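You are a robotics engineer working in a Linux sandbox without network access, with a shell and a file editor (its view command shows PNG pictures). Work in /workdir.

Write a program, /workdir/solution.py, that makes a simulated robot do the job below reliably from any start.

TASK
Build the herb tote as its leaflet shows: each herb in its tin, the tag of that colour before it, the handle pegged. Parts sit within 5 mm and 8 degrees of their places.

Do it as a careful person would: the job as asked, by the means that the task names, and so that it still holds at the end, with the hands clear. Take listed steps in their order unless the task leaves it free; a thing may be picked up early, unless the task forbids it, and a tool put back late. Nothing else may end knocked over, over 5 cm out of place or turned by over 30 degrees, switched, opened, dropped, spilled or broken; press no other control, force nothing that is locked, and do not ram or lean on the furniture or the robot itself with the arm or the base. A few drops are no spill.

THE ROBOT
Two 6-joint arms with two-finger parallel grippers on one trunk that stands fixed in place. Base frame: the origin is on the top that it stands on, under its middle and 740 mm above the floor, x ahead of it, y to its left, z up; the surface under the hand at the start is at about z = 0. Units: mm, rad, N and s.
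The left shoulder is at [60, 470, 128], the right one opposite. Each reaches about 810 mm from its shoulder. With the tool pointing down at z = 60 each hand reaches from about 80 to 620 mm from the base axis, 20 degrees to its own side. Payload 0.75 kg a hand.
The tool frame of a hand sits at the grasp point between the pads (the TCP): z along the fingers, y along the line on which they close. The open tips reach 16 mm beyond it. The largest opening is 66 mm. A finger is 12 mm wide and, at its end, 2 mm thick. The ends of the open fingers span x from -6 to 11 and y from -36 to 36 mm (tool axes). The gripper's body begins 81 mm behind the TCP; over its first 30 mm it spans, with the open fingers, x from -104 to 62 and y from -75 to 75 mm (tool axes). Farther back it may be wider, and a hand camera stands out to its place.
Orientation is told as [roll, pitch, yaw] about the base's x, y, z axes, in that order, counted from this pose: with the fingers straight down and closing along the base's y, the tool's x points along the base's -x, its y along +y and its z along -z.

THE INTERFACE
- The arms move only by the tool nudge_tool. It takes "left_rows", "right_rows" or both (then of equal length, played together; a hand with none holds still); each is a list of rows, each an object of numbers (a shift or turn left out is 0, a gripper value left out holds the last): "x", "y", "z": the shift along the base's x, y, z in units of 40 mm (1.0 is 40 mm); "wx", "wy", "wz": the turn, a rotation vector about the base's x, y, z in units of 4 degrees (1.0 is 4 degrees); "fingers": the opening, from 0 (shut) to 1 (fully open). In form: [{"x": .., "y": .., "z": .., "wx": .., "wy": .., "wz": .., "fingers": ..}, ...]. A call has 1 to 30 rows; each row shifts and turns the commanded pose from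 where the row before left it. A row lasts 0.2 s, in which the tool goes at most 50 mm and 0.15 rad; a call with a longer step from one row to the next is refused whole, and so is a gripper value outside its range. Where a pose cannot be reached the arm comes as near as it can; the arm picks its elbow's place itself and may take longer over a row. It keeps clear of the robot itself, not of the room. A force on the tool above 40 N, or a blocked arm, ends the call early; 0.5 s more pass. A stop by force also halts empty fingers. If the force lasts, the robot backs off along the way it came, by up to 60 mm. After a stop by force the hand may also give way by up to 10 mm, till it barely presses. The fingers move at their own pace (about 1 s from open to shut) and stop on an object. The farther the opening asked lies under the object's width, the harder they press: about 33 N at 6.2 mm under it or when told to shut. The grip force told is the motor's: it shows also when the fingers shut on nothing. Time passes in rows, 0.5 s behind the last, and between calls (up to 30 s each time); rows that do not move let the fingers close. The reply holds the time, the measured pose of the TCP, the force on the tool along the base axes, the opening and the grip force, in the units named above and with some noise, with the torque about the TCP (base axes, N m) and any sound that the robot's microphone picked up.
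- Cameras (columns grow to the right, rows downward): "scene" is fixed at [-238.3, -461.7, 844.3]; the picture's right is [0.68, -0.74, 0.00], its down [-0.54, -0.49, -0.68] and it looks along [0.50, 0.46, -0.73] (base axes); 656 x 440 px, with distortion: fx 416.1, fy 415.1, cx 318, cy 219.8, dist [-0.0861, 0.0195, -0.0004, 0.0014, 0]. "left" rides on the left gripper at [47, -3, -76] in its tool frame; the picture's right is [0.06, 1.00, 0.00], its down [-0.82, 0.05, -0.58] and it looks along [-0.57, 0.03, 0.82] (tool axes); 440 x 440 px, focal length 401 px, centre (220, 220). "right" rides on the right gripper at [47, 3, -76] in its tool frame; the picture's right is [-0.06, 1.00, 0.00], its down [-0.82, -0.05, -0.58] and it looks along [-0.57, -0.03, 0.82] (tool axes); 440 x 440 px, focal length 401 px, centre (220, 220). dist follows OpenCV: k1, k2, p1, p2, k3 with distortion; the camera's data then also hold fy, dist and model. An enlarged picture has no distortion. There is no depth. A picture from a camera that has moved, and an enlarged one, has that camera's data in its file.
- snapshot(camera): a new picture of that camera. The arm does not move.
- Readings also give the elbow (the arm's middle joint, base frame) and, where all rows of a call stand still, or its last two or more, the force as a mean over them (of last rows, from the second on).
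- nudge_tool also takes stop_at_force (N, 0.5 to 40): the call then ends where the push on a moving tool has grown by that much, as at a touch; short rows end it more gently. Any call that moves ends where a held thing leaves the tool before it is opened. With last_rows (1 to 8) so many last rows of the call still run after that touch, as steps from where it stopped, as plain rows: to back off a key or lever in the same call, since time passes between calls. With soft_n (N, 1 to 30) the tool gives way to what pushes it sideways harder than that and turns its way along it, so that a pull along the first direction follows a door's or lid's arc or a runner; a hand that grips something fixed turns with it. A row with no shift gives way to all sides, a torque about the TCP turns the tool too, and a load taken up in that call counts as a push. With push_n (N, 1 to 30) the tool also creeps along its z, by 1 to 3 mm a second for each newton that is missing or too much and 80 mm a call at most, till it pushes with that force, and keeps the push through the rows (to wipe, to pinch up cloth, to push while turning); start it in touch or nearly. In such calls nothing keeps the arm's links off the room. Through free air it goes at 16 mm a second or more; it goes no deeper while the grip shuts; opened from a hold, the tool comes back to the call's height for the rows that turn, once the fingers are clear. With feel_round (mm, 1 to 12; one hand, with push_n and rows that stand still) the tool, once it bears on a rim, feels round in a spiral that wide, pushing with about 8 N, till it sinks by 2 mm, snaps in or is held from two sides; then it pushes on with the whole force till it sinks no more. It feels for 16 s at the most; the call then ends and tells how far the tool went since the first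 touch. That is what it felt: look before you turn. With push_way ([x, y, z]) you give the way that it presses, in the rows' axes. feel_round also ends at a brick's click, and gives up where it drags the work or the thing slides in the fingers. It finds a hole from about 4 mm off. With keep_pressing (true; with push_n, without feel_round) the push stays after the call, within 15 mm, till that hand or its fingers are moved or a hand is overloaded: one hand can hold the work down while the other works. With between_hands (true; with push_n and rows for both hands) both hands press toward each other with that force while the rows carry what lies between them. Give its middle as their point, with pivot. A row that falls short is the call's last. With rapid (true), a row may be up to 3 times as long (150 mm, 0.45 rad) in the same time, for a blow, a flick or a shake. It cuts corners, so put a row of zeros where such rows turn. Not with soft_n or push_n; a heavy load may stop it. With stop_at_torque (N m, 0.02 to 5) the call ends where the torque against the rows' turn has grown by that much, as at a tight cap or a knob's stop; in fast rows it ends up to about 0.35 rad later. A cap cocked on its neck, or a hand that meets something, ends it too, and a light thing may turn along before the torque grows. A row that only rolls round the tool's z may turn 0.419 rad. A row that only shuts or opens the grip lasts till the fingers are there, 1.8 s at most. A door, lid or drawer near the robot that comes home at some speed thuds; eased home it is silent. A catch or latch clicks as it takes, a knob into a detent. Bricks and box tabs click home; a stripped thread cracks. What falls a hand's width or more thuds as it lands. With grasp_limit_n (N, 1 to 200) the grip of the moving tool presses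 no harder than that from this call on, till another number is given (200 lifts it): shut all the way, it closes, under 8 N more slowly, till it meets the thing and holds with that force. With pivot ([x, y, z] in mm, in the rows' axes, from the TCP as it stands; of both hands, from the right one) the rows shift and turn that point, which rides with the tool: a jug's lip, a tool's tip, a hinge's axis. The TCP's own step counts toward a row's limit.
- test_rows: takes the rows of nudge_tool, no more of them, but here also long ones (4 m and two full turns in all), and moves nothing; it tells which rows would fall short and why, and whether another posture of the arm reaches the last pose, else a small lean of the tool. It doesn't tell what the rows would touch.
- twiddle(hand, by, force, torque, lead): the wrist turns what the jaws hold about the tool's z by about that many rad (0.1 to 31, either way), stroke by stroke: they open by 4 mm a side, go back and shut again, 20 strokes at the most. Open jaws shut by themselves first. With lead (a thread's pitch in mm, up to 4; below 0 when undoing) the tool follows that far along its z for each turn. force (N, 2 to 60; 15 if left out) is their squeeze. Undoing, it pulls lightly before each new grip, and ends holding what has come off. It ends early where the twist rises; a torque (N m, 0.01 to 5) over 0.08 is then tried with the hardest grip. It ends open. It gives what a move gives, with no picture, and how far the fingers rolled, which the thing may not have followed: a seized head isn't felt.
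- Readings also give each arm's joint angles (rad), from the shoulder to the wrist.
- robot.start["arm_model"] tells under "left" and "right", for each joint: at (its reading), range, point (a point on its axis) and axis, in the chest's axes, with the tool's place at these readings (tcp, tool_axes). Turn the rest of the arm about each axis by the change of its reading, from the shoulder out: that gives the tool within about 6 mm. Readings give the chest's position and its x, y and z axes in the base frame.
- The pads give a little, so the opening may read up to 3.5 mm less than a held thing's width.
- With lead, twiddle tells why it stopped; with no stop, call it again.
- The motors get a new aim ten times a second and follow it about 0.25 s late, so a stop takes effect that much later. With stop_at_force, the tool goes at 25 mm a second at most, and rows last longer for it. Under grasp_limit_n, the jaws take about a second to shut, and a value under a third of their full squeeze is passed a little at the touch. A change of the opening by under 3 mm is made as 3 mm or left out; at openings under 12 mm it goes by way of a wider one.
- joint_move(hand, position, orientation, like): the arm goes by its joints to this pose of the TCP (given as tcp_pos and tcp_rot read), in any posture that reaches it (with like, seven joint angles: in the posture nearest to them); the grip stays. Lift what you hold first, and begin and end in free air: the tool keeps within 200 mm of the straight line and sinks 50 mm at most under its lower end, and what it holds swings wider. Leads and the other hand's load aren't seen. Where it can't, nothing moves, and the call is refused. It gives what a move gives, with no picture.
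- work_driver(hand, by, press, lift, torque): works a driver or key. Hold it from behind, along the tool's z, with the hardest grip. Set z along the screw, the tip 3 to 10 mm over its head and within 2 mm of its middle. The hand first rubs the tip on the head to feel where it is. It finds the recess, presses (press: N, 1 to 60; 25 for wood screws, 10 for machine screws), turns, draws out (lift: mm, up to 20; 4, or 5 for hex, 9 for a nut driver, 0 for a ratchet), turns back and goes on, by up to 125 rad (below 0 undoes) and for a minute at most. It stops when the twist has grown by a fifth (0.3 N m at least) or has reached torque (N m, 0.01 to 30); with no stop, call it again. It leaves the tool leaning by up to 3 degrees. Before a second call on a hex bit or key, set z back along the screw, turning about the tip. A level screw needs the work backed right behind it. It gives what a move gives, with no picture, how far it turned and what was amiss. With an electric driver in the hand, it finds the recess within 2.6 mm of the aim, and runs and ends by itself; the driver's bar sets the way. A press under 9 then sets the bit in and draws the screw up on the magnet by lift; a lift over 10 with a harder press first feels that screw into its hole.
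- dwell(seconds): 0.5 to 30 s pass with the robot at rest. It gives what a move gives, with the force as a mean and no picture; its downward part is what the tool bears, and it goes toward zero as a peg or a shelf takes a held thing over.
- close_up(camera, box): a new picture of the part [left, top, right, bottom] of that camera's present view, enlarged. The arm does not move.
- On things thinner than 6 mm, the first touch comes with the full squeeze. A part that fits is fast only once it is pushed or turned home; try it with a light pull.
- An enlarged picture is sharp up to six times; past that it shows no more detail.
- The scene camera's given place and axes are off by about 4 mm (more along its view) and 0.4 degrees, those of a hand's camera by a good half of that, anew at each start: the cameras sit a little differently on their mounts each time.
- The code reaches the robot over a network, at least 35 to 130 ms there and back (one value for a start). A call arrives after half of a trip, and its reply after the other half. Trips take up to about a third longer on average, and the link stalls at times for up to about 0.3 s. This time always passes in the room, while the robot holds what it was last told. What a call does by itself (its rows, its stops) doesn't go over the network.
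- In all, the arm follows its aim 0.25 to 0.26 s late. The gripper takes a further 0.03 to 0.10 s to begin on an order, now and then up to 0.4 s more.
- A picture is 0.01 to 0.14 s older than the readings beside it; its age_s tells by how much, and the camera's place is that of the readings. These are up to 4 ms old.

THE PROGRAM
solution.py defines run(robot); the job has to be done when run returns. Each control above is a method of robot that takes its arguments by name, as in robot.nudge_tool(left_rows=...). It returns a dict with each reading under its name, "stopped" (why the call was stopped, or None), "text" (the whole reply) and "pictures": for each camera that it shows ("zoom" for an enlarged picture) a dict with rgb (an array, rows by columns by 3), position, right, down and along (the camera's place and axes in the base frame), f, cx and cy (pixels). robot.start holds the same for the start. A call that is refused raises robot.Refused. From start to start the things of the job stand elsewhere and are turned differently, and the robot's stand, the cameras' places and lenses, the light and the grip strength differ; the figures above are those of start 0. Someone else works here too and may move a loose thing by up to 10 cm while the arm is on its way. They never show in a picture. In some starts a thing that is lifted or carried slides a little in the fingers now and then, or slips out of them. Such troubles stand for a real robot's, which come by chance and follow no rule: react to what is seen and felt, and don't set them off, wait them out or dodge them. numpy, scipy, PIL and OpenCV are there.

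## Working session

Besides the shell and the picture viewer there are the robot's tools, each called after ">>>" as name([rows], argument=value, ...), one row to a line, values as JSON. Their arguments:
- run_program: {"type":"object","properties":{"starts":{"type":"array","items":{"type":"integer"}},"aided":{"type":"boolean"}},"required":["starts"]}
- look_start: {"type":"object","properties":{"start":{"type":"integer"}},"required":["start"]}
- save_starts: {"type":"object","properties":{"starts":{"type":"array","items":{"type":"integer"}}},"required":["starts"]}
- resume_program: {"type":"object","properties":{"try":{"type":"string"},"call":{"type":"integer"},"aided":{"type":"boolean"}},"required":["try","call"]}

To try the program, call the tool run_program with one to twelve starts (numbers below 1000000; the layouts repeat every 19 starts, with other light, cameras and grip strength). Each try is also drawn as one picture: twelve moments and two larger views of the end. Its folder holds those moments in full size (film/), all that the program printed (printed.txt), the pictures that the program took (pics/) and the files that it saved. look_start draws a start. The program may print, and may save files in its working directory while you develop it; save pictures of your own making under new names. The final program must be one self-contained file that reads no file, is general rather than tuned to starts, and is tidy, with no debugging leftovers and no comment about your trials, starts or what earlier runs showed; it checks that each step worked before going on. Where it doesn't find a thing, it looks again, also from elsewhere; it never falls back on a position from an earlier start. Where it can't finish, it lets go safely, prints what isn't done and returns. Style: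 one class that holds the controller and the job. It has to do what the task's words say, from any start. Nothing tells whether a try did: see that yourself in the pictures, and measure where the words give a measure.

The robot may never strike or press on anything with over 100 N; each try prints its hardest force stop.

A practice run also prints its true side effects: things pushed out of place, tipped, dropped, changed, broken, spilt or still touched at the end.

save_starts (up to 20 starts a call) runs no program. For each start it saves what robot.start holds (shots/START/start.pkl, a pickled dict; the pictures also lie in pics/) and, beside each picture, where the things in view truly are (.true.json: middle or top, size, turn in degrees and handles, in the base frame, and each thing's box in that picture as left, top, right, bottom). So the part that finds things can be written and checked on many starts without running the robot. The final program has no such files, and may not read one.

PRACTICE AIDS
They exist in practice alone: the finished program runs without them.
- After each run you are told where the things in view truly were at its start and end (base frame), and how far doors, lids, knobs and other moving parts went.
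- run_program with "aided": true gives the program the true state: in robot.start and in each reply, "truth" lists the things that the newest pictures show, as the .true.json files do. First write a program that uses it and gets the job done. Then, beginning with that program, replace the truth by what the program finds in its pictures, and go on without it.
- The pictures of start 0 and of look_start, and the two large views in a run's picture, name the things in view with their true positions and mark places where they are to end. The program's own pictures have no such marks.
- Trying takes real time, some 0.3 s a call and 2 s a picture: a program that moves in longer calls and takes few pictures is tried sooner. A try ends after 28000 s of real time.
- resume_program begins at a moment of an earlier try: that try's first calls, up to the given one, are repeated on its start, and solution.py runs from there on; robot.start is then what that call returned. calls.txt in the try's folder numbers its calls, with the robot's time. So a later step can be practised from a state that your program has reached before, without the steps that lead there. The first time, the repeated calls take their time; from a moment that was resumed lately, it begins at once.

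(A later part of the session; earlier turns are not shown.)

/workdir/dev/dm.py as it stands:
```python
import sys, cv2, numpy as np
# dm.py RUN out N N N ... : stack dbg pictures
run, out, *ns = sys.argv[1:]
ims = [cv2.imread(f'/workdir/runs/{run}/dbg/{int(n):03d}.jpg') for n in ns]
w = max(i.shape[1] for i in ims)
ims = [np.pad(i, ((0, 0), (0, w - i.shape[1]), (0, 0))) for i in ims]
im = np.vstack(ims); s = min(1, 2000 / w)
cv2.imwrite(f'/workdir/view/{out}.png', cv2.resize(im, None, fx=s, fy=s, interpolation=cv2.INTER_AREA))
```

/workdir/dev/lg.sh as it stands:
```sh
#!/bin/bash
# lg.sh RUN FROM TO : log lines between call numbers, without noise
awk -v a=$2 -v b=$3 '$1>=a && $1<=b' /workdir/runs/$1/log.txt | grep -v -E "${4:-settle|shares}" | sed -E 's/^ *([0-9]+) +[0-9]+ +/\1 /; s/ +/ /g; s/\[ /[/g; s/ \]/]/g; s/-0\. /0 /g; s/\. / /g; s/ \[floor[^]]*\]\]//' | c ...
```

View /workdir/view/a.png

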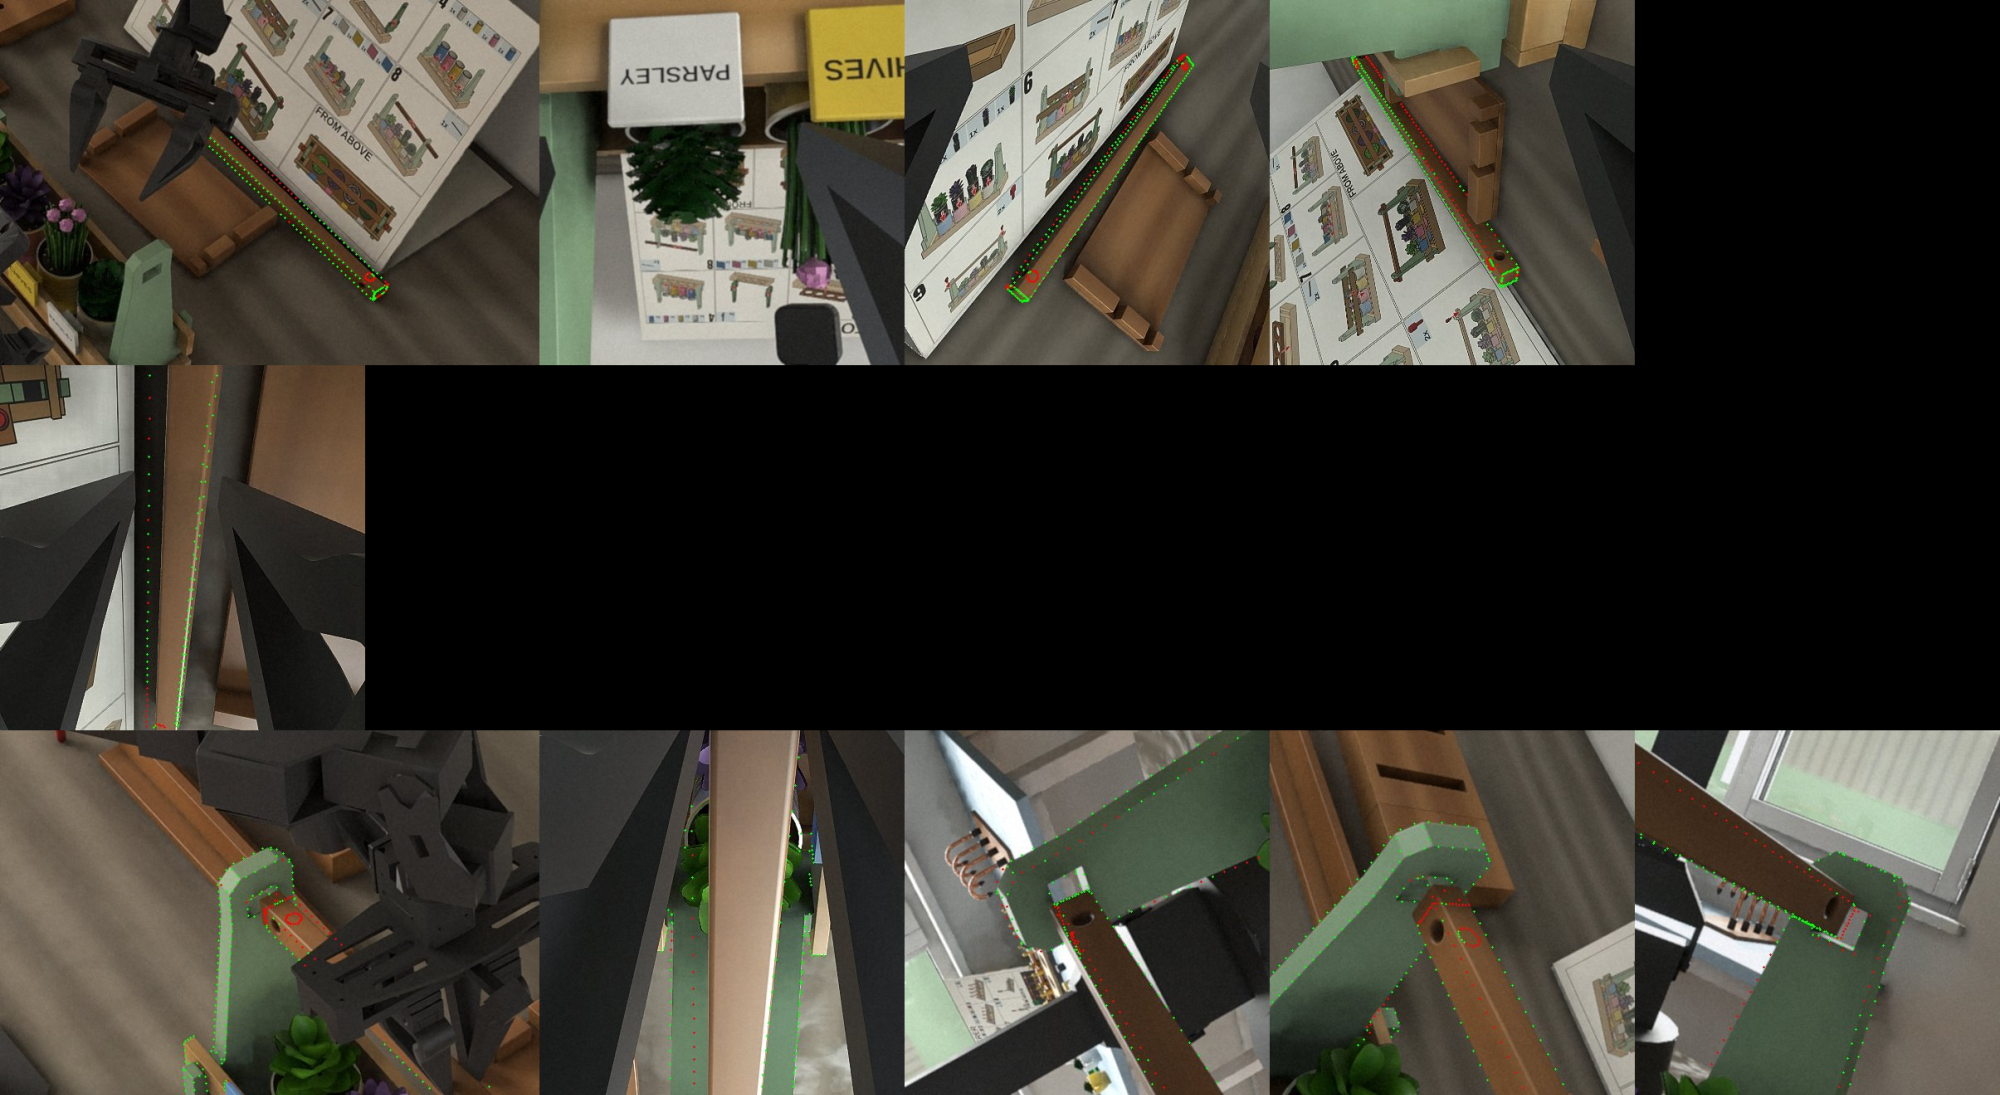

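```bash
cd /workdir; cat src/45_find.py; cat src/15_parts.py
```

```text
    # ---------------------------------------------------------------- finding parts by their colour

    @staticmethod
    def pixel_grid(view, step):
        rows, columns = (np.arange(0, size, step) for size in view.rgb.shape[:2])
        return np.stack(np.meshgrid(columns, rows), -1)

    def spots_seen(self, view, step, z):
        """Where the rays of every step-th pixel meet a level plane."""
        grid = self.pixel_grid(view, step)
        rays = self.rays(view, grid.reshape(-1, 2))
        reach = (view.pose[2, 3] - z) / np.maximum(-rays[:, 2:], 0.05)
        return (view.pose[:3, 3] + rays * np.maximum(reach, 1)).reshape(grid.shape[:2] + (3,))

    def learn_light(self, leaflet, table):
        """Takes each camera's white from the leaflet's paper, and the light's fall-off from the table."""
        corner, up, across = self.leaflet.corners[:3]
        shares = box(np.linspace(0.1, 0.9, 25), np.linspace(0.1, 0.9, 20), (0,))
        sheet, papers = corner + shares[:, :2] @ np.array([across - corner, up - corner]), {}
        for view in leaflet:
            pixels = self.project(view, sheet).astype(int)
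            pixels = pixels[((pixels > 0) & (pixels < view.size)).all(1)]
            seen = view.rgb[pixels[:, 1], pixels[:, 0]].astype(float)
            papers.setdefault(view.camera, []).extend(seen[seen.sum(1) >= np.median(seen.sum(1))])
        self.gain = {camera: np.float32(PAPER / np.median(seen, 0)) for camera, seen in papers.items()}
        spots = np.vstack([self.spots_seen(view, 12, 0).reshape(-1, 3) for view in table])
        tones = np.vstack([self.tones(view)[::12, ::12].reshape(-1, 3) for view in table])
        bare = ((np.abs(tones[:, 1:] - PALETTE["table"][1:3]) < 0.04).all(1)
                & ((spots[:, :2] > TABLE_LOW) & (spots[:, :2] < TABLE_HIGH)).all(1))
        cells, shade = ((spots[bare, :2] - TABLE_LOW) // LIGHT_CELL).astype(int).T, tones[bare, 0]
        self.light = np.full(cells.max(1) + 1, np.median(shade))
        for blur, leeway in ((12, 0.6), (7, 0.3), (3.5, 0.2), (2.5, 0.2)):
            miss, sums = shade - self.light[tuple(cells)], np.zeros(self.light.shape + (2,))
            np.add.at(sums, tuple(cells), np.c_[miss, np.ones(len(miss))] * np.exp(-0.5 * (miss[:, None] / leeway) ** 2))
            sums = cv2.GaussianBlur(sums, (0, 0), blur)
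            self.light += sums[..., 0] / (sums[..., 1] + 0.5)

    def labels(self, view):
        """For each pixel, the number of the palette's colour that it shows most likely."""
        if not hasattr(view, "labels"):
            tones = cv2.GaussianBlur(self.tones(view), (0, 0), 0.9)
            cells = np.float32((self.spots_seen(view, 8, 10)[..., :2] - TABLE_LOW) / LIGHT_CELL - 0.5)
            light = cv2.remap(self.light.T, cells, None, cv2.INTER_LINEAR, borderMode=cv2.BORDER_REPLICATE)
            tones[..., 0] -= cv2.resize(light, tones.shape[1::-1])
            view.labels, least = np.full(tones.shape[:2], len(PALETTE), np.uint8), np.full(tones.shape[:2], 15, np.float32)
            for number, entry in enumerate(PALETTE.values()):
                a, b = unit(np.array(entry[1:3]))
                axes = np.array([[1, 0, 0], [0, a, b], [0, -b, a]]) / np.array(entry[3:])[:, None]
                away = cv2.transform(tones, np.c_[axes, -axes @ entry[:3]])
                cost = cv2.transform(away * away, np.array([[1, 1, 1, 2 * np.log(np.prod(entry[3:]) / 2e-4)]]))
                view.labels[cost < least], least = number, np.minimum(cost, least)
        return view.labels

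    def shows(self, view, colours):
        return np.isin(np.arange(256), [[*PALETTE, None].index(colour) for colour in colours]).astype(np.uint8)[self.labels(view)]

    @staticmethod
    def from_above(view, picture, corner, cell, size):
        """A view's picture cast on a level grid."""
        plane = np.c_[cell * X, cell * Y, corner - view.pose[:3, 3]]
        lens = np.c_[view.focal * X, view.focal * Y, np.r_[view.centre, 1]] @ view.pose[:3, :3].T @ plane
        return cv2.warpPerspective(picture, lens, size, flags=cv2.INTER_LINEAR | cv2.WARP_INVERSE_MAP)

    def votes(self, views, worlds, colours, z, low, high):
        """For a grid on a level plane: the share of the pictures in which each spot shows one of these colours."""
        size = tuple(((high - low) / CELL).astype(int) + 1)
        shown, seen = np.zeros((2,) + size[::-1], np.float32)
        backdrop = gather([("room", np.eye(4), solid) for solid in (self.leaflet, self.wall)])
        for view, world in zip(views, worlds):
            spots = self.spots_seen(view, 8, z)
            clear = ((spots[..., :2] > low - 20) & (spots[..., :2] < high + 20)).all(-1) & (spots[..., 2] < z + 1)
            if clear.any():
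                clear[clear] = ~(hidden(world, view.pose[:3, 3], spots[clear], -1.5)
                                 | hidden(backdrop, view.pose[:3, 3], self.spots_seen(view, 8, 0)[clear], -4))
                weight = cv2.resize(clear.astype(np.float32), view.rgb.shape[1::-1])
                for total, picture in ((shown, weight * self.shows(view, colours)), (seen, weight)):
                    total += self.from_above(view, picture, np.r_[low, z], CELL, size)
        return shown / (seen + 0.5)

    def sightings(self, model, rest, views, worlds, area):
        """The poses, in one rest and with the middle in an area, at which a part's outline best covers its colour."""
        turn, lift, level = spin(rest[0]), rest[1], rest[2]
        corners = (model.corners - model.middle) @ turn.T
        radius = np.linalg.norm(corners[:, :2], axis=1).max()
        low, high = np.maximum(area[0] - radius - 16, TABLE_LOW - 40), np.minimum(area[1] + radius + 16, TABLE_HIGH + 40)
        votes = self.votes(views, worlds, model.colours, level, low, high)
        votes = cv2.morphologyEx(votes, cv2.MORPH_CLOSE, np.ones((int(np.ptp(corners, axis=0)[:2].min() / 24) * 2 + 1,) * 2))
        half, round_one = int((radius + 16) / CELL), len(model.outline) and abs(turn[2, 2]) > 0.9
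        best, yaws = np.full(votes.shape, -1.0), np.zeros(votes.shape)
        for yaw in np.linspace(0, np.pi, 1 if round_one else int(radius / 2.5), endpoint=False):
            outline = cv2.convexHull(np.int32(16 * ((corners @ about(Z, yaw).T)[:, :2] / CELL + half)))
            inside = cv2.fillConvexPoly(np.zeros((2 * half + 1,) * 2, np.uint8), outline, 1, shift=4)
            away = CELL * cv2.distanceTransform(1 - inside, cv2.DIST_L2, 3)
            around = (away > 4) & (away < 14)
            score = cv2.filter2D(votes, -1, inside / inside.sum() - 0.8 * around / around.sum(), borderType=0)
            yaws[score > best], best = yaw, np.maximum(score, best)
        spots, found = low + CELL * np.stack(np.indices(votes.shape)[::-1], -1), []
        best[((spots < area[0]) | (spots > area[1])).any(-1)] = -1
        while len(found) < (4 if radius > 80 else 12) and best.max() > max(0.08, 0.25 * found[0][0] if found else 0):
            cell = np.array(np.unravel_index(best.argmax(), best.shape)[::-1])
            facing = about(Z, yaws[cell[1], cell[0]]) @ turn
            frame = pose(np.r_[low + CELL * cell, lift - corners[:, 2].min()], facing) @ pose(-model.middle)
            cover, claimed = best.max(), cv2.convexHull(np.int32((apply(frame, model.corners)[:, :2] - low) / CELL))
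            if self.overlap(model, frame, worlds[0]) < 0.45:
                found.append((cover, frame))
                cv2.polylines(cv2.fillConvexPoly(best, claimed, -1.0), [claimed], True, -1.0, 5)
            cv2.circle(best, cell.tolist(), 3, -1.0, -1)
        return found

    @staticmethod
    def overlap(model, frame, world):
        """The share of a part that would lie inside other things."""
        return (gaps(world, apply(frame, model.core)[:, None], 0) < -0.5).mean()

    def body(self, name, frame, shift, turn):
        """A part to be fitted, with the likely errors of its pose along and about the base's axes."""
        model = SHAPES[kind_of(name)]
        return Record(name=name, model=model, pose=frame, pivot=apply(frame, model.middle),
                      doubt=np.diag(np.r_[np.broadcast_to(shift, 3), np.broadcast_to(turn, 3)]))

    def outline_reach(self, model, middle, views, worlds):
        """How far a small part's colour reaches from its middle in each picture, in sixteen directions."""
        ways, rows = ring(1, 0, 16)[:, :2], []
        for view, world in zip(views, worlds):
            scale, centre = view.focal / max(apply(inverse(view.pose), middle)[2], 1), self.project(view, middle)
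            if not ((centre > 0) & (centre < view.size)).all() or hidden(world, view.pose[:3, 3], middle[None]):
                continue
            blobs = cv2.connectedComponents(cv2.morphologyEx(self.shows(view, model.colours), cv2.MORPH_OPEN,
                                                             np.ones((3, 3))))[1]
            spots = np.argwhere(blobs)[:, ::-1]
            away, blobs = np.linalg.norm(spots - centre, axis=1) / scale, blobs[spots[:, 1], spots[:, 0]]
            spots = spots[np.isin(blobs, blobs[away < 15]) & (away < 42)]
            if len(spots) > 150 * scale ** 2:
                rows.append((view, centre, scale, ((spots - centre) @ ways.T).max(0) / scale))
        return ways, rows

    def tumbled(self, model, middle, views, worlds):
        """The poses that best give a small part, which may lie any way, the outlines seen."""
        ways, rows = self.outline_reach(model, middle, views, worlds)
        if len(rows) < 2:
            return []
        corners = model.corners[ConvexHull(model.corners).vertices] - model.middle
        slopes = np.vstack([ways @ view.pose[:3, :2].T for view, *_ in rows])
        turns, shift = Rotation.random(2500, random_state=1).as_matrix(), np.zeros((2500, 3))
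        for shake in (0.1, 0.05, 0):
            points = (middle + shift)[:, None] + corners @ turns.transpose(0, 2, 1)
            miss = np.hstack([reach - ((self.project(view, points) - centre) @ ways.T).max(1) / scale
                              for view, centre, scale, reach in rows])
            for _ in range(3):
                weight = 1 / (1 + (np.minimum(miss, 0) / 3) ** 2)
                step = np.linalg.solve(np.einsum("nk,ka,kb->nab", weight, slopes, slopes, optimize=True) + 0.1 * np.eye(3),
                                       ((weight * miss) @ slopes)[..., None])[..., 0]
                shift, miss = shift + step, miss - step @ slopes.T
            order = np.argsort((np.log1p(miss ** 2) * np.where(miss > 0, 2, 1)).mean(1))[:300]
            alike = np.einsum("aij,bij->ab", turns[order], turns[order]) > 2.8
            order = order[~np.tril(alike, -1).any(1)][:12]
            leaders = pose(middle + shift[order], turns[order]) @ pose(-model.middle)
            turns = spin(shake * self.random.normal(size=(40 * len(order), 3))) @ np.repeat(turns[order], 40, 0)
            shift = np.repeat(shift[order], 40, 0)
        return leaders[:6]

    def lettering(self, frame, views, worlds):
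        """How much darker a tag's face is where its name should be than just below that."""
        band, shades = box(np.linspace(-11, 11, 23), (-TAG_THICKNESS,), (2, 3, 4, 5)), [0]
        for view, world in zip(views, worlds):
            eye, spots = view.pose[:3, 3], apply(frame, np.vstack([band, band * [1, 1, -1]]))
            pixels = self.project(view, spots).round().astype(int)
            if (unit(spots[0] - eye) @ frame[:3, 1] > 0.3 and ((pixels > 0) & (pixels < view.size)).all()
                    and not hidden(world, eye, spots).any()):
                upper, lower = self.tones(view)[pixels[:, 1], pixels[:, 0], 0].reshape(2, -1).mean(1)
                shades.append(lower - upper)
        return np.mean(shades)

    def capping(self, name, frame, views, worlds):
        """How far pictures bear out which end of a tin is the closed one, which alone shows the tin's colour."""
        signs = [0.0]
        for (view, world), (z, side) in itertools.product(zip(views, worlds), ((0, -1), (80, 1))):
            eye, spots = view.pose[:3, 3], apply(frame, ring(15, z))
            pixels = self.project(view, spots).round().astype(int)
            if (side * unit(eye - spots[0]) @ frame[:3, 2] > 0.3 and ((pixels > 0) & (pixels < view.size)).all()
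                    and not hidden(world, eye, spots).any()):
                signs.append(side * (0.5 - self.shows(view, SHAPES[name].colours)[pixels[:, 1], pixels[:, 0]].mean()))
        return np.mean(signs)

    def rated(self, body, views, worlds):
        """Gives a fitted body its merit: by its colour's cover, by its edges, and by how little it lies inside others."""
        marks = (self.lettering(body.pose, views, worlds) if body.name in TAGS
                 else 0.5 * self.capping(body.name, body.pose, views, worlds) if body.name in TINS else 0)
        body.merit = body.cover * (body.support - 0.3 + 0.5 * marks) * body.seen / (body.seen + 30)
        body.merit -= (max(0, self.overlap(body.model, body.pose, worlds[0]) - 0.12)
                       + 0.02 * max(0, -5 - apply(body.pose, body.model.corners)[:, 2].min()))
        return body

    def search(self, name, views, area=(TABLE_LOW, TABLE_HIGH)):
        """The best fit of a part that rests somewhere in an area, or None."""
        model, best, tag = SHAPES[kind_of(name)], None, name.endswith("tag")
        worlds = [self.blockers(view, [name] + self.built * (name == "floor")) for view in views]
        for rest in model.rests:
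            for cover, seen_at in self.sightings(model, rest, views, worlds, area):
                for frame in self.tumbled(model, apply(seen_at, model.middle), views, worlds) if tag else [seen_at]:
                    doubt = (1.5, 0.08) if tag else ((4, 4, 2.5), (0.006, 0.006, 8 / model.size.max()))
                    body = self.body(name, frame, *doubt)
                    for axis in frame[:3, :3].T[(model.size > 100) & (np.abs(frame[2, :3]) < 0.5)][:1]:
                        body.doubt[:3, :3] += 9 * np.outer(axis, axis)
                    self.fit([body], views, [worlds])
                    body.cover = cover
                    if self.rated(body, views, worlds).merit > (best.merit if best else -np.inf):
                        best = body
                if best and best.merit > 0.15 and best.support > 0.6:
                    return best
            if best and best.merit > 0.11:
                break
        return best if best and best.merit > 0.02 else None

    def strangers(self, views):
        """Boxes round the things that are no part of the kit. What has little table round it lies beyond the edge."""
        worlds, known = [self.blockers(view) for view in views], self.obstacles("left", other_arm=False)
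        known.planes[known.high[:, 2] <= 0, :, 3] = 1e6
        votes = self.votes(views, worlds, [*PALETTE, None][2:], 12, TABLE_LOW, TABLE_HIGH)
        bare, solid = self.votes(views, worlds, ["table"], 12, TABLE_LOW, TABLE_HIGH), votes > 0.6
        spots = TABLE_LOW + CELL * np.argwhere(solid)[:, ::-1]
        solid[solid] = gaps(known, np.c_[spots, np.full(len(spots), 12)][:, None], 0, 30) > 25
        count, blobs = cv2.connectedComponents(cv2.morphologyEx(np.uint8(solid), cv2.MORPH_OPEN, np.ones((8, 8))))
        boxes = []
        for number in range(1, count):
            away = CELL * cv2.distanceTransform(np.uint8(blobs != number), cv2.DIST_L2, 3)
            if number not in blobs[-1] and bare[(away > 20) & (away < 60)].mean() > 0.35:
                middle, size, angle = cv2.minAreaRect(np.float32(np.argwhere(blobs == number)[:, ::-1]))
                corners = TABLE_LOW + CELL * cv2.boxPoints((middle, np.add(size, 4), angle))
                boxes.append(convex(np.vstack([np.c_[corners, np.full(4, z)] for z in (0, CLUTTER_HEIGHT)])))
        return boxes

# -------------------------------------------------------------------- the parts

def depth_in(solids, points):
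    """How deep points lie in a set of solids; negative outside."""
    return -np.min([(points @ solid.planes[:, :3].T + solid.planes[:, 3]).max(-1) for solid in solids], axis=0)


def creases(solids, spacing, least):
    """Points and directions along those edges that remain when solids are joined; at least so many to an edge."""
    rows, turn = [], (np.arange(24) + 0.5) * np.pi / 12
    for a, b in np.concatenate([solid.ridges for solid in solids]):
        along, count = unit(b - a), max(least, round(np.linalg.norm(b - a) / spacing))
        across = unit(np.cross(along, np.eye(3)[np.abs(along).argmin()]))
        points = a + np.outer((np.arange(count) + 0.5) / count, b - a)
        inside = (depth_in(solids, points[:, None] + 0.5 * about(along, turn) @ across) > 0).mean(1)
        rows += [np.r_[point, along] for point in points[(np.abs(inside - 0.5) > 0.1) & (inside < 0.95)]]
    rows = np.array(rows)
    return rows[np.unique(rows[:, :3].round(), axis=0, return_index=True)[1]]


def circle(radius, z, x=0.0, count=24):
    points = ring(radius, 0, count)
    return np.hstack([points + (x, 0, z), np.cross(Z, points) / radius])


def shape(colours, rests, pieces, circles=(), outline=(), spacing=6.0, least=1, block=False):
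    """A part's model: convex solids, sharp edges, and the (z, radius) outline of a round one.

    Each of its rests is a rotation vector, a height above the table, and the level at which it shows best.
    """
    solids, corners = [convex(piece) for piece in pieces], np.vstack(pieces)
    middle, size = (corners.min(0) + corners.max(0)) / 2, np.ptp(corners, axis=0)
    edged = [convex(corners)] if block else solids
    core = middle + size * np.random.default_rng(0).uniform(-0.5, 0.5, (1500, 3))
    return Record(colours=colours.split(), rests=rests, solids=solids, corners=corners, middle=middle, size=size,
                  dots=dots_on(edged, 9.0), core=core[depth_in(solids, core) > 0][:150],
                  outline=np.reshape(outline, (-1, 2)), bulk=gather([(None, np.eye(4), solid) for solid in solids]),
                  edges=np.vstack(([] if len(outline) else [creases(edged, spacing, least)]) + list(circles)))


def both(piece, axis):
    return [piece, piece * (1 - 2 * axis)]


def slab(half, *corners):
    """A prism, 2 * half thick along x, from its (y, z) corners."""
    return np.array([(x, y, z) for x in (-half, half) for y, z in corners], float)


def web(x):
    """The holder's wood between two holes."""
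    wedge = np.vstack([box((x - half, x + half), (y,), (0, 16)) for half, y in ((3.75, 9), (22, 28))])
    return [np.clip(piece, -131.5, 131.5) for piece in both(wedge, Y) + [box((x - 3.75, x + 3.75), (-9, 9), (0, 16))]]


def plug(colours, top, radius):
    """A herb: its root ball, and its leaves as an upright ellipsoid."""
    cuts = [(76 + (top - 76) * height, radius * width) for height, width in ((0, 0.8), (0.4, 1), (0.6, 1), (0.85, 0.75), (1, 0.3))]
    leaves = [drum(lower, low, high, upper) for (low, lower), (high, upper) in zip(cuts, cuts[1:])]
    return shape("soil " + colours, [(UPRIGHT, 0, 70)] + lying(Y, 22), [drum(19, 0, 76, 22)] + leaves,
                 [circle(19, 0)], np.linspace((5, 19.2), (70, 21.8), 14))


def lying(axis, level):
    return [(side * np.pi / 2 * axis, 0, level) for side in (1, -1)]


def kind_of(name):
    return name.rstrip(" 12")


UPRIGHT, TAG_THICKNESS = 0 * Z, 3.0
SLOT_X, SLAT_Y, TIN_X, PEG_X = 151.5, 43.0, (-96.0, -32.0, 32.0, 96.0), 167.5
DECK, NOTCH_Z, HOLE_Z, HEAD_GAP = 14.0, 53.5, 193.25, 3.0
COLOURS, HERBS = ("blue", "pink", "yellow", "white"), ("basil", "sage", "chives", "parsley")
SHAPES = {
    "floor": shape("pine", [(UPRIGHT, 0, 30)],
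                   [box((-158, 158), (-42, 42), (0, DECK))] + both(box((-170, 170), (42, 50), (0, 36)), Y)
                   + both(box((158, 170), (-42, 42), (0, 36)), X) + both(box((133, 145), (-42, 42), (DECK, 36)), X)),
    "holder": shape("brown", [(UPRIGHT, 0, 14)], both(box((-131.5, 131.5), (28, 41), (0, 16)), Y)
                    + [piece for x in range(-128, 129, 64) for piece in web(x)],
                    [circle(28.25, 16, x) for x in TIN_X], block=True),
    "board": shape("green", [(UPRIGHT, 5, 60)] + lying(Y, 10),
                   [box((-6, 6), (-41, 41), (0, 24)), box((-6, 6), (-56, 56), (24, NOTCH_Z)),
                             box((-6, 6), (-38.5, 38.5), (NOTCH_Z, 74)),
                             slab(6, (-34, 74), (34, 74), (21.2, 185), (-21.2, 185)),
                             slab(6, (-21, 201.5), (21, 201.5), (21, 212), (13, 220), (-13, 220), (-21, 212))]
                   + both(box((-6, 6), (47.5, 56), (NOTCH_Z, 74)), Y) + both(box((-6, 6), (10, 21), (185, 201.5)), Y)),
    "slat": shape("pine", [(UPRIGHT, 5, 34)] + lying(X, 7),
                  [box((-172, 172), (-4, 4), (12, 34)), box((-145, 145), (-4, 4), (0, 12))]
                  + both(box((159, 172), (-4, 4), (0, 12)), X), least=4),
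    "handle": shape("brown", [(UPRIGHT, 19, 31), (UPRIGHT, 0, 12), (np.pi / 2 * X, 0, 16)],
                    [box((-184, 184), (-9, 9), (-7, 7))],
                    [circle(4.4, z, x, 20) for x in (-PEG_X, PEG_X) for z in (-7, 7)], least=11),
    "peg": shape("red", [(UPRIGHT, 0, 30), (np.pi * X, 0, 14)] + lying(1.1 * Y, 7),
                 [drum(3.45, 0, 22), drum(7, 22, 37), drum(7, 37, 40, 5)],
                 [circle(1.8, 0, count=6), circle(6.9, 22, count=16), circle(5, 40, count=16)],
                 [(z, 3.45) for z in range(5, 21, 2)] + [(z, 7) for z in range(23, 37, 2)]),
    "stand": shape("brown pine", [(UPRIGHT, 0, 24)], [box((-100, 100), (-52, 52), (0, 26))]),
    "rail": shape("brown", [(UPRIGHT, 0, 6)], [box((-125, 125), (-20, 20), (0, 7)), box((-125, 125), (-4, 4), (7, 33))]),
    "rack": shape("brown", [(UPRIGHT, 0, 6)], [box((-100, 100), (-56, 56), (0, 5))] + both(box((85, 100), (-56, 56), (5, 19)), X)),
    "basil": plug("basil", 126, 23.5), "sage": plug("sage", 132, 23),
    "chives": plug("chives blossom", 148, 21.5), "parsley": plug("parsley", 124, 24.5)}
for colour in COLOURS:
    shades = "yellow lemon" if colour == "yellow" else colour
    SHAPES[colour + " tin"] = shape(shades, [(UPRIGHT, 0, 14), (np.pi / 2 * Y, 0, 30)], [drum(26.5, 0, 80)], [circle(26, 0), circle(26.3, 77.3), circle(25.3, 80)],
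                                    [(z, 26) for z in range(6, 76, 5)])
    SHAPES[colour + " tag"] = shape(shades, [(-2.3 * X, 0, 18)],
                                    [box((-22, 22), (-TAG_THICKNESS, 0), (-19, 19)), box((-12, 12), (0, 13), (1.8, 4.8)),
                                     box((-12, 12), (10.5, 13), (-11, 1.8))], spacing=3.0)
```

```bash
cd /workdir; W=230 dev/lg.sh 028_start32 1400 1760 'settle|shares|peck|fingers' | sed -E 's/ \[board . s0.00 n0[^]]*\]\]//' | head -120
```

```text
1411 fit#151 slrlll [white tag s0.61 n602 d[-0.8 0.3 0.7 -0.4 -0.2 -0.3]] [slat 2 s0.62 n263 d[-0.1 0.3 -0.2 -0.1 -0.2 -0.1]]
1411 line_up white tag = 3.03
1414 advance short -2.7 err [0 0.7 -2.7 -1.7 0 0.] F [-0.2 0.9 2.] w 42.8
1417 fit#152 slr [white tag s0.67 n274 d[0.8 -0.4 -2 0.2 0.2 0.1]] [slat 2 s0.73 n81 d[-0.1 0 0.5 0 0 0.]]
1419 advance short -1.9 err [-0.1 0.4 -1.9 -1.1 -0.3 0.4] F [0.3 -0.5 1.6] w 42.8
1422 fit#153 slr [white tag s0.63 n261 d[-0.1 0 -0.5 0.1 0.5 0.]] [slat 2 s0.75 n88 d[-0.6 0 -0.4 0 -0.1 0.2]]
1423 advance short -0.7 err [0.5 -0.5 -0.7 0 0.4 -0.2] F [0 0.3 2.1] w 42.8
1426 fit#154 slr [white tag s0.64 n259 d[0.1 0 0.1 -0.1 -0.6 -0.2]] [slat 2 s0.76 n91 d[-0.3 0.1 0 0.1 0 0.1]]
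1426 < insert True
1426 > let_go right
1429 > is_home white tag
1438 fit#155 slrrr [white tag s0.69 n499 d[-0.1 -2 1.1 -0.2 -2.1 0.1]] [slat 2 s0.76 n292 d[0.5 -0.3 0.3 0.1 -0.2 -0.]]
1438 misfit white tag = 2.03 0.03
1438 < is_home True
1438 CHECKPOINT white tag 1438
1438 > locate handle
1442 fit#156 srl [handle s0.66 n603 d[-0.8 -2.4 0.1 0 -0.2 0.1]]
1442 misfit handle = 342.22 0.02
1442 plan handle give 0 (0.9, ['left w18 k0.0 at[0 0 0.] z[0.5 0 -0.9]'])
1442 > pick handle left 
1452 fit#157 l [handle s0.75 n110 d[-0.7 0.2 0.3 0 0 0.1]]
1455 fit#158 l [handle s0.73 n112 d[0.5 -0.4 0.2 0 0 -0.2]]
1461 advance short -0.2 err [-0.5 0.1 -0.3 0.1 0.2 -0.3] F [-7.1 5.3 0.2] w 33.8
1463 > put handle left
1466 fit#159 sl [handle s0.62 n212 d[-0.1 1.1 0.1 -0.5 -0.1 0.1]] [board 2 s0.64 n140 d[-1.5 -0.4 -0.4 0.1 -0.3 0.1]]
1466 fit#160 sl [handle s0.61 n212 d[0 0.3 0 0 0 0.]] [board 2 s0.65 n138 d[0 0.1 0 -0.1 0 0.]]
1466 line_up handle = 1.95
1466 > thread handle left 0.40
1472 fit#161 slr [handle s0.65 n271 d[0.2 -0.1 1.5 0.5 -0.4 -0.1]] [board 2 s0.62 n288 d[-0.9 -0.2 0.2 0 0 0.2]]
1472 line_up handle = 1.49
1491 advance short 0.7 err [2.2 0.6 0.1 0.1 -0.8 -0.7] F [-2.7 9.8 -3.5] w 17.0
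1494 fit#162 slr [handle s0.62 n204 d[-0.6 -0.4 -1.7 0.4 -0.1 -0.5]] [board 2 s0.63 n289 d[-0.3 -6.1 -0.7 3.2 -0.1 0.2]]
1494 fit#163 slr [handle s0.56 n228 d[0.3 1.1 0.2 0 -0.1 -0.1]] [board 2 s0.63 n290 d[-0.1 -0.2 -0.1 0.1 0 0.]]
1494 line_up handle = 4.84
1498 advance short -1.9 err [1.5 -2 0.2 -0.5 0.1 -0.2] F [-1.7 6 -1.2] w 17.0
1501 fit#164 slr [handle s0.56 n230 d[0 0.7 -1.3 0.2 0 -0.4]] [board 2 s0.45 n291 d[0.8 -1.1 0 0.1 0 0.]]
1501 line_up handle = 2.12
1505 advance short 0.3 err [3.6 0.2 0.2 -0.3 -0.7 -0.8] F [-1.4 6.7 -1.7] w 17.0
1508 fit#165 slr [handle s0.54 n214 d[-0.7 -1.3 0.2 0.1 -0.1 -0.]] [board 2 s0.21 n287 d[0.6 -2.3 -0.2 0.9 -0.1 0.]]
1508 fit#166 slr [handle s0.55 n216 d[0.2 0.5 0 0 0 -0.]] [board 2 s0.23 n294 d[0 -1.1 0.2 0.6 0 0.]]
1510 TROUBLE handle its place was lost from sight
1510 > locate floor
1519 fit#167 slrrr
1519 fit#168 slrrr
1519 plan handle give 0 (5.0, ['left w18 k0 at[0 1 2.] z[0.5 0 -0.9]'])
1519 > put handle left
1524 fit#169 sl [handle s0.64 n212 d[0.5 0.4 1.1 0 0 -0.1]] [board 2 s0.34 n157 d[-0.5 3 0.4 -1.3 -0.1 -0.]]
1524 TROUBLE handle its place was lost from sight
1524 plan handle give 0 (17.9, ['left w18 k0 at[1 1 1.] z[0.5 0 -0.9]', 'right w18 k0 at[70 0 0.] z[-0.5 0 -0.9]'])
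1524 > set_down handle 
1524 > hand_over handle right [269.6 128.7 430.]
1532 fit#170 slrr [handle s0.67 n913 d[-0.5 -0.5 -0.7 0.5 -0.2 0.3]]
1538 fit#171 r [handle s0.82 n85 d[-0.8 -1 1.7 -0.3 -0.2 0.1]]
1540 fit#172 r [handle s0.91 n40 d[0.3 0.3 0.8 0.2 -0.4 0.3]]
1545 advance short 0.1 err [-0.5 0.8 -0.5 0.1 0.3 0.] F [-2.6 -7.1 -0.4] w 33.8
1549 > let_go left
1561 fit#173 srl [handle s0.61 n384 d[-0.6 -0.2 -2.7 0.5 -1.4 -0.1]]
1565 advance short -0.7 err [-0.3 0.3 -0.7 -0.1 0.3 -0.] F [-2.1 -1 0.4] w 17.0
1565 > let_go right
1568 > locate floor
1576 fit#174 srr
1576 > locate handle
1584 fit#175 srrr [handle s0.69 n811 d[1 0.5 -4.9 0.1 -0.6 -0.3]]
1584 misfit handle = 328.98 1.41
1584 plan handle give 0 (12.2, ['right w18 k0.0 at[-70 0 0.] z[0 0 -1.]'])
1584 > pick handle right 
1590 fit#176 r [handle s0.79 n86 d[0 0.2 0 0 0 -0.1]]
1593 fit#177 r [handle s0.80 n63 d[0 0 -0.1 0 0 0.]]
1597 advance short 0.9 err [0.5 0.9 0.9 0.2 -0.2 -0.1] F [1.2 1.3 0.7] w 34.0
1601 > put handle right
1610 fit#178 sll [handle s0.70 n197 d[-0.7 1.4 1.3 0.1 -0.5 -0.3]] [board 2 s0.17 n164 d[0.6 -2 -0.2 0.8 0.1 -0.2]]
1610 fit#179 sll [handle s0.70 n197 d[-0.1 0 0.3 0 -0.1 0.]] [board 2 s0.35 n160 d[0 -0.2 0 0 0 -0.]]
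1610 TROUBLE handle its place was lost from sight
1610 > locate floor
1619 fit#180 slrll
1619 fit#181 slrll
1619 plan handle give 0 (0.2, ['right w18 k0 at[70 1 -2.] z[0 0 -1.]'])
1619 > put handle right
1629 fit#182 sll [handle s0.72 n201 d[0 0.3 -1.4 -0.7 0 -0.2]] [board 2 s0.60 n144 d[0.1 4.3 -1.2 -2.3 0 0.2]]
1629 line_up handle = 1.93
1629 > thread handle right 0.40
1640 fit#183 slll [handle s0.73 n301 d[1 -1.8 -1.3 -0.3 0.2 -0.6]] [board 2 s0.59 n263 d[-0.6 -0.8 -1.4 0.4 -0.1 0.4]]
1640 line_up handle = 2.83
1650 advance short 0.6 err [0.6 0.6 -0.5 -0.2 0.3 -0.] F [2.4 6.8 1.6] w 17.0
1655 fit#184 sll [handle s0.73 n165 d[-0.2 0.3 -0.1 -0.1 0.2 -0.]] [board 2 s0.64 n190 d[0.1 3.1 -0.4 -1.4 0 0.2]]
1655 line_up handle = 1.11
1656 advance short -0.0 err [0.8 0 -0.3 0 -0.1 -0.4] F [2.3 7.1 3.1] w 17.0
1658 fit#185 sl [handle s0.61 n77 d[0.5 -3.3 -0.4 -0.5 -0.3 0.]] [board 2 s0.63 n134 d[0.6 -2.8 -0.1 1.7 0 -0.1]]
1658 line_up handle = 3.37
1660 advance short 1.2 err [0.3 1.2 0.2 0.1 0.1 -0.1] F [1.8 6 3.1] w 17.0
1665 fit#186 sll [handle s0.67 n123 d[-0.8 3 0.3 -0.5 -0.2 0.1]] [board 2 s0.59 n219 d[-0.2 -0.4 -0.3 0.3 -0.1 -0.2]]
1665 line_up handle = 2.53
1667 advance short 1.0 err [-0.1 0.8 1.3 0.1 0 0.] F [0.6 5.1 4.4] w 17.0
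1672 fit#187 sll [handle s0.77 n164 d[-0.5 0.2 -1.6 -0.9 0.3 0.4]] [board 2 s0.61 n204 d[0.1 0.4 0 0.1 -0.1 -0.1]]
1672 line_up handle = 2.53
1674 advance short 0.7 err [-0.3 0.6 0.9 0.2 0 0.1] F [2.4 5.3 4.2] w 17.0
1680 fit#188 slll [handle s0.72 n243 d[-0.2 0.6 -0.8 -0.7 0 0.1]] [board 2 s0.62 n225 d[-0.2 0 -0.1 0.2 0.1 -0.2]]
1680 fit#189 slll [handle s0.72 n243 d[0 0.1 0 0 0 0.]] [board 2 s0.62 n224 d[0.1 0.1 0 0 0 -0.1]]
1680 line_up handle = 1.15
1680 < thread True
1680 > thread handle right 0.40
1694 fit#190 slrlll [handle s0.57 n975 d[-0.4 -1.5 -2.2 -1.2 -0.7 0.1]] [board 1 s0.70 n532 d[0.3 -0.4 0.1 0.4 -0.2 0.1]] [board 2 s0.59 n448 d[0.6 3.8 0 -2.1 0 0.2]]
1694 line_up handle = 2.94
1721 advance short -0.9 err [0.4 0.9 0.1 0 1.1 0.1] F [-0.3 -4.7 -2.2] w 17.0
1727 fit#191 slrl [handle s0.59 n357 d[1 -0.3 -0.9 -1 0.5 -0.7]] [board 1 s0.28 n312 d[-0.1 -0.2 0 0 0 0.1]] [board 2 s0.75 n25 d[0.4 0 -0.3 0 0.1 -0.]]
1727 fit#192 slrl [handle s0.60 n360 d[0.1 -0.6 -0.3 0 0.1 -0.]] [board 1 s0.57 n336 d[0.1 0.2 0.4 0 0 -0.]] [board 2 s0.73 n24 d[0.1 0.2 -0.2 -0.1 0 -0.]]
1727 line_up handle = 2.03
1727 < thread False
1727 > thread handle right 0.60
1742 fit#193 slrlll [handle s0.62 n963 d[0.3 1.5 -0.4 -0.6 0.5 0.3]] [board 1 s0.65 n466 d[0.6 -4.7 -0.1 3.3 0.2 0.1]] [board 2 s0.54 n439 d[1.1 0.1 -0.3 1 0.2 -0.1]]
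1742 fit#194 slrlll [handle s0.62 n965 d[0 0.4 0 0 0.1 0.]] [board 1 s0.65 n465 d[0 0.4 0 0.1 0 0.]] [board 2 s0.58 n444 d[-0.1 0.1 -0.2 0 0 -0.]]
1742 line_up handle = 4.10
1756 fit#195 slrlll [handle s0.63 n1075 d[0.4 -0.3 0 -0.1 0 0.]] [board 1 s0.69 n517 d[0.2 0.7 -0.1 0 0 0.1]] [board 2 s0.58 n469 d[0 2.4 -0.3 -0.9 -0.1 0.]]
1756 line_up handle = 1.54
```

```bash
cd /workdir; grep -E "fit#(16[1-9]|17[4-9]|18[0-9]|19[0-9]|20[0-9])" runs/028_start32/log.txt | sed -E 's/ +/ /g' | grep -o -E "fit#[0-9]+|\[floor[^]]*\]\]" | paste -sd' ' | sed 's/fit#/\n#/g' | grep floor | head -30; python3 dev/dm.py 028_start32 a 161 162 164 165
```

```text
#161 [floor s0.62 n209 d[-0.8 0.5 -1. -0. -0. 0. ]] 
#162 [floor s0.58 n286 d[-0.1 -2.5 -0. 0. 0. -0. ]] 
#163 [floor s0.57 n295 d[-0.2 -0.2 -0.1 0. 0. 0. ]] 
#164 [floor s0.57 n216 d[ 0.6 0.6 -0.3 0.1 0. 0.4]] 
#165 [floor s0.33 n222 d[ 0.4 -0.3 0.2 -0. 0. 0.3]] 
#166 [floor s0.33 n263 d[-0.1 0.4 0. -0. -0. 0.1]] 
#167 [floor s0.46 n1126 d[ 0.5 1.9 1.7 -0.1 0. 0.2]] 
#168 [floor s0.45 n1386 d[-0.3 0.5 0.5 0. -0. -0. ]] 
#169 [floor s0.46 n199 d[-1. -2.3 -0.4 0. -0.1 -0.2]] 
#174 [floor s0.52 n496 d[ 1.1 0.8 1. -0. -0. 0.1]] 
#178 [floor s0.46 n146 d[ 0.9 1.4 0.2 0. -0. -0.3]] 
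#179 [floor s0.46 n146 d[ 0.1 0.2 0. -0. -0. -0. ]] 
#180 [floor s0.42 n1378 d[ 0.2 0.1 1.8 0. -0.1 0.3]] 
#181 [floor s0.54 n1140 d[-0.8 -0.1 0.2 0. -0.1 -0.1]] 
#182 [floor s0.60 n156 d[-0.1 0.5 0. 0. -0.1 -0.2]] 
#183 [floor s0.61 n223 d[ 0.1 0.1 -0. 0. -0.1 -0.1]] 
#184 [floor s0.65 n182 d[-0.9 -1. -0.4 -0. -0.1 0.1]] 
#185 [floor s0.63 n146 d[ 0.6 -0.4 0.1 0. -0.1 0. ]] 
#186 [floor s0.64 n187 d[-0.7 -0.6 -0. 0. -0.1 0.1]] 
#187 [floor s0.62 n124 d[0.3 1.6 0. 0. 0.1 0.2]] 
#188 [floor s0.56 n113 d[-0.6 0.8 -0.2 0. -0. -0. ]] 
#189 [floor s0.55 n104 d[-0.4 0.4 -0.1 0. 0. -0.1]] 
#190 [floor s0.60 n1504 d[ 0.2 -0.1 -0.4 -0. -0.1 -0.3]] 
#191 [floor s0.55 n55 d[-0.8 3.2 -0.4 -0. -0. 0.3]] 
#192 [floor s0.57 n69 d[ 0.3 -1.2 0.6 0. 0. -0.1]] 
#193 [floor s0.56 n1258 d[ 1. 4. 0.5 -0. -0.1 0.3]] 
#194 [floor s0.56 n1265 d[ 0.5 0.3 0.3 0. -0. 0.1]] 
#195 [floor s0.59 n1498 d[ 0.3 0.2 0. 0. -0.3 -0.1]] 
#196 [floor s0.58 n210 d[ 0.6 1.3 0.1 0. -0. 0.4]] 
#197 [floor s0.60 n187 d[ 0.8 0.9 0.5 0. -0.1 -0.1]] 
```

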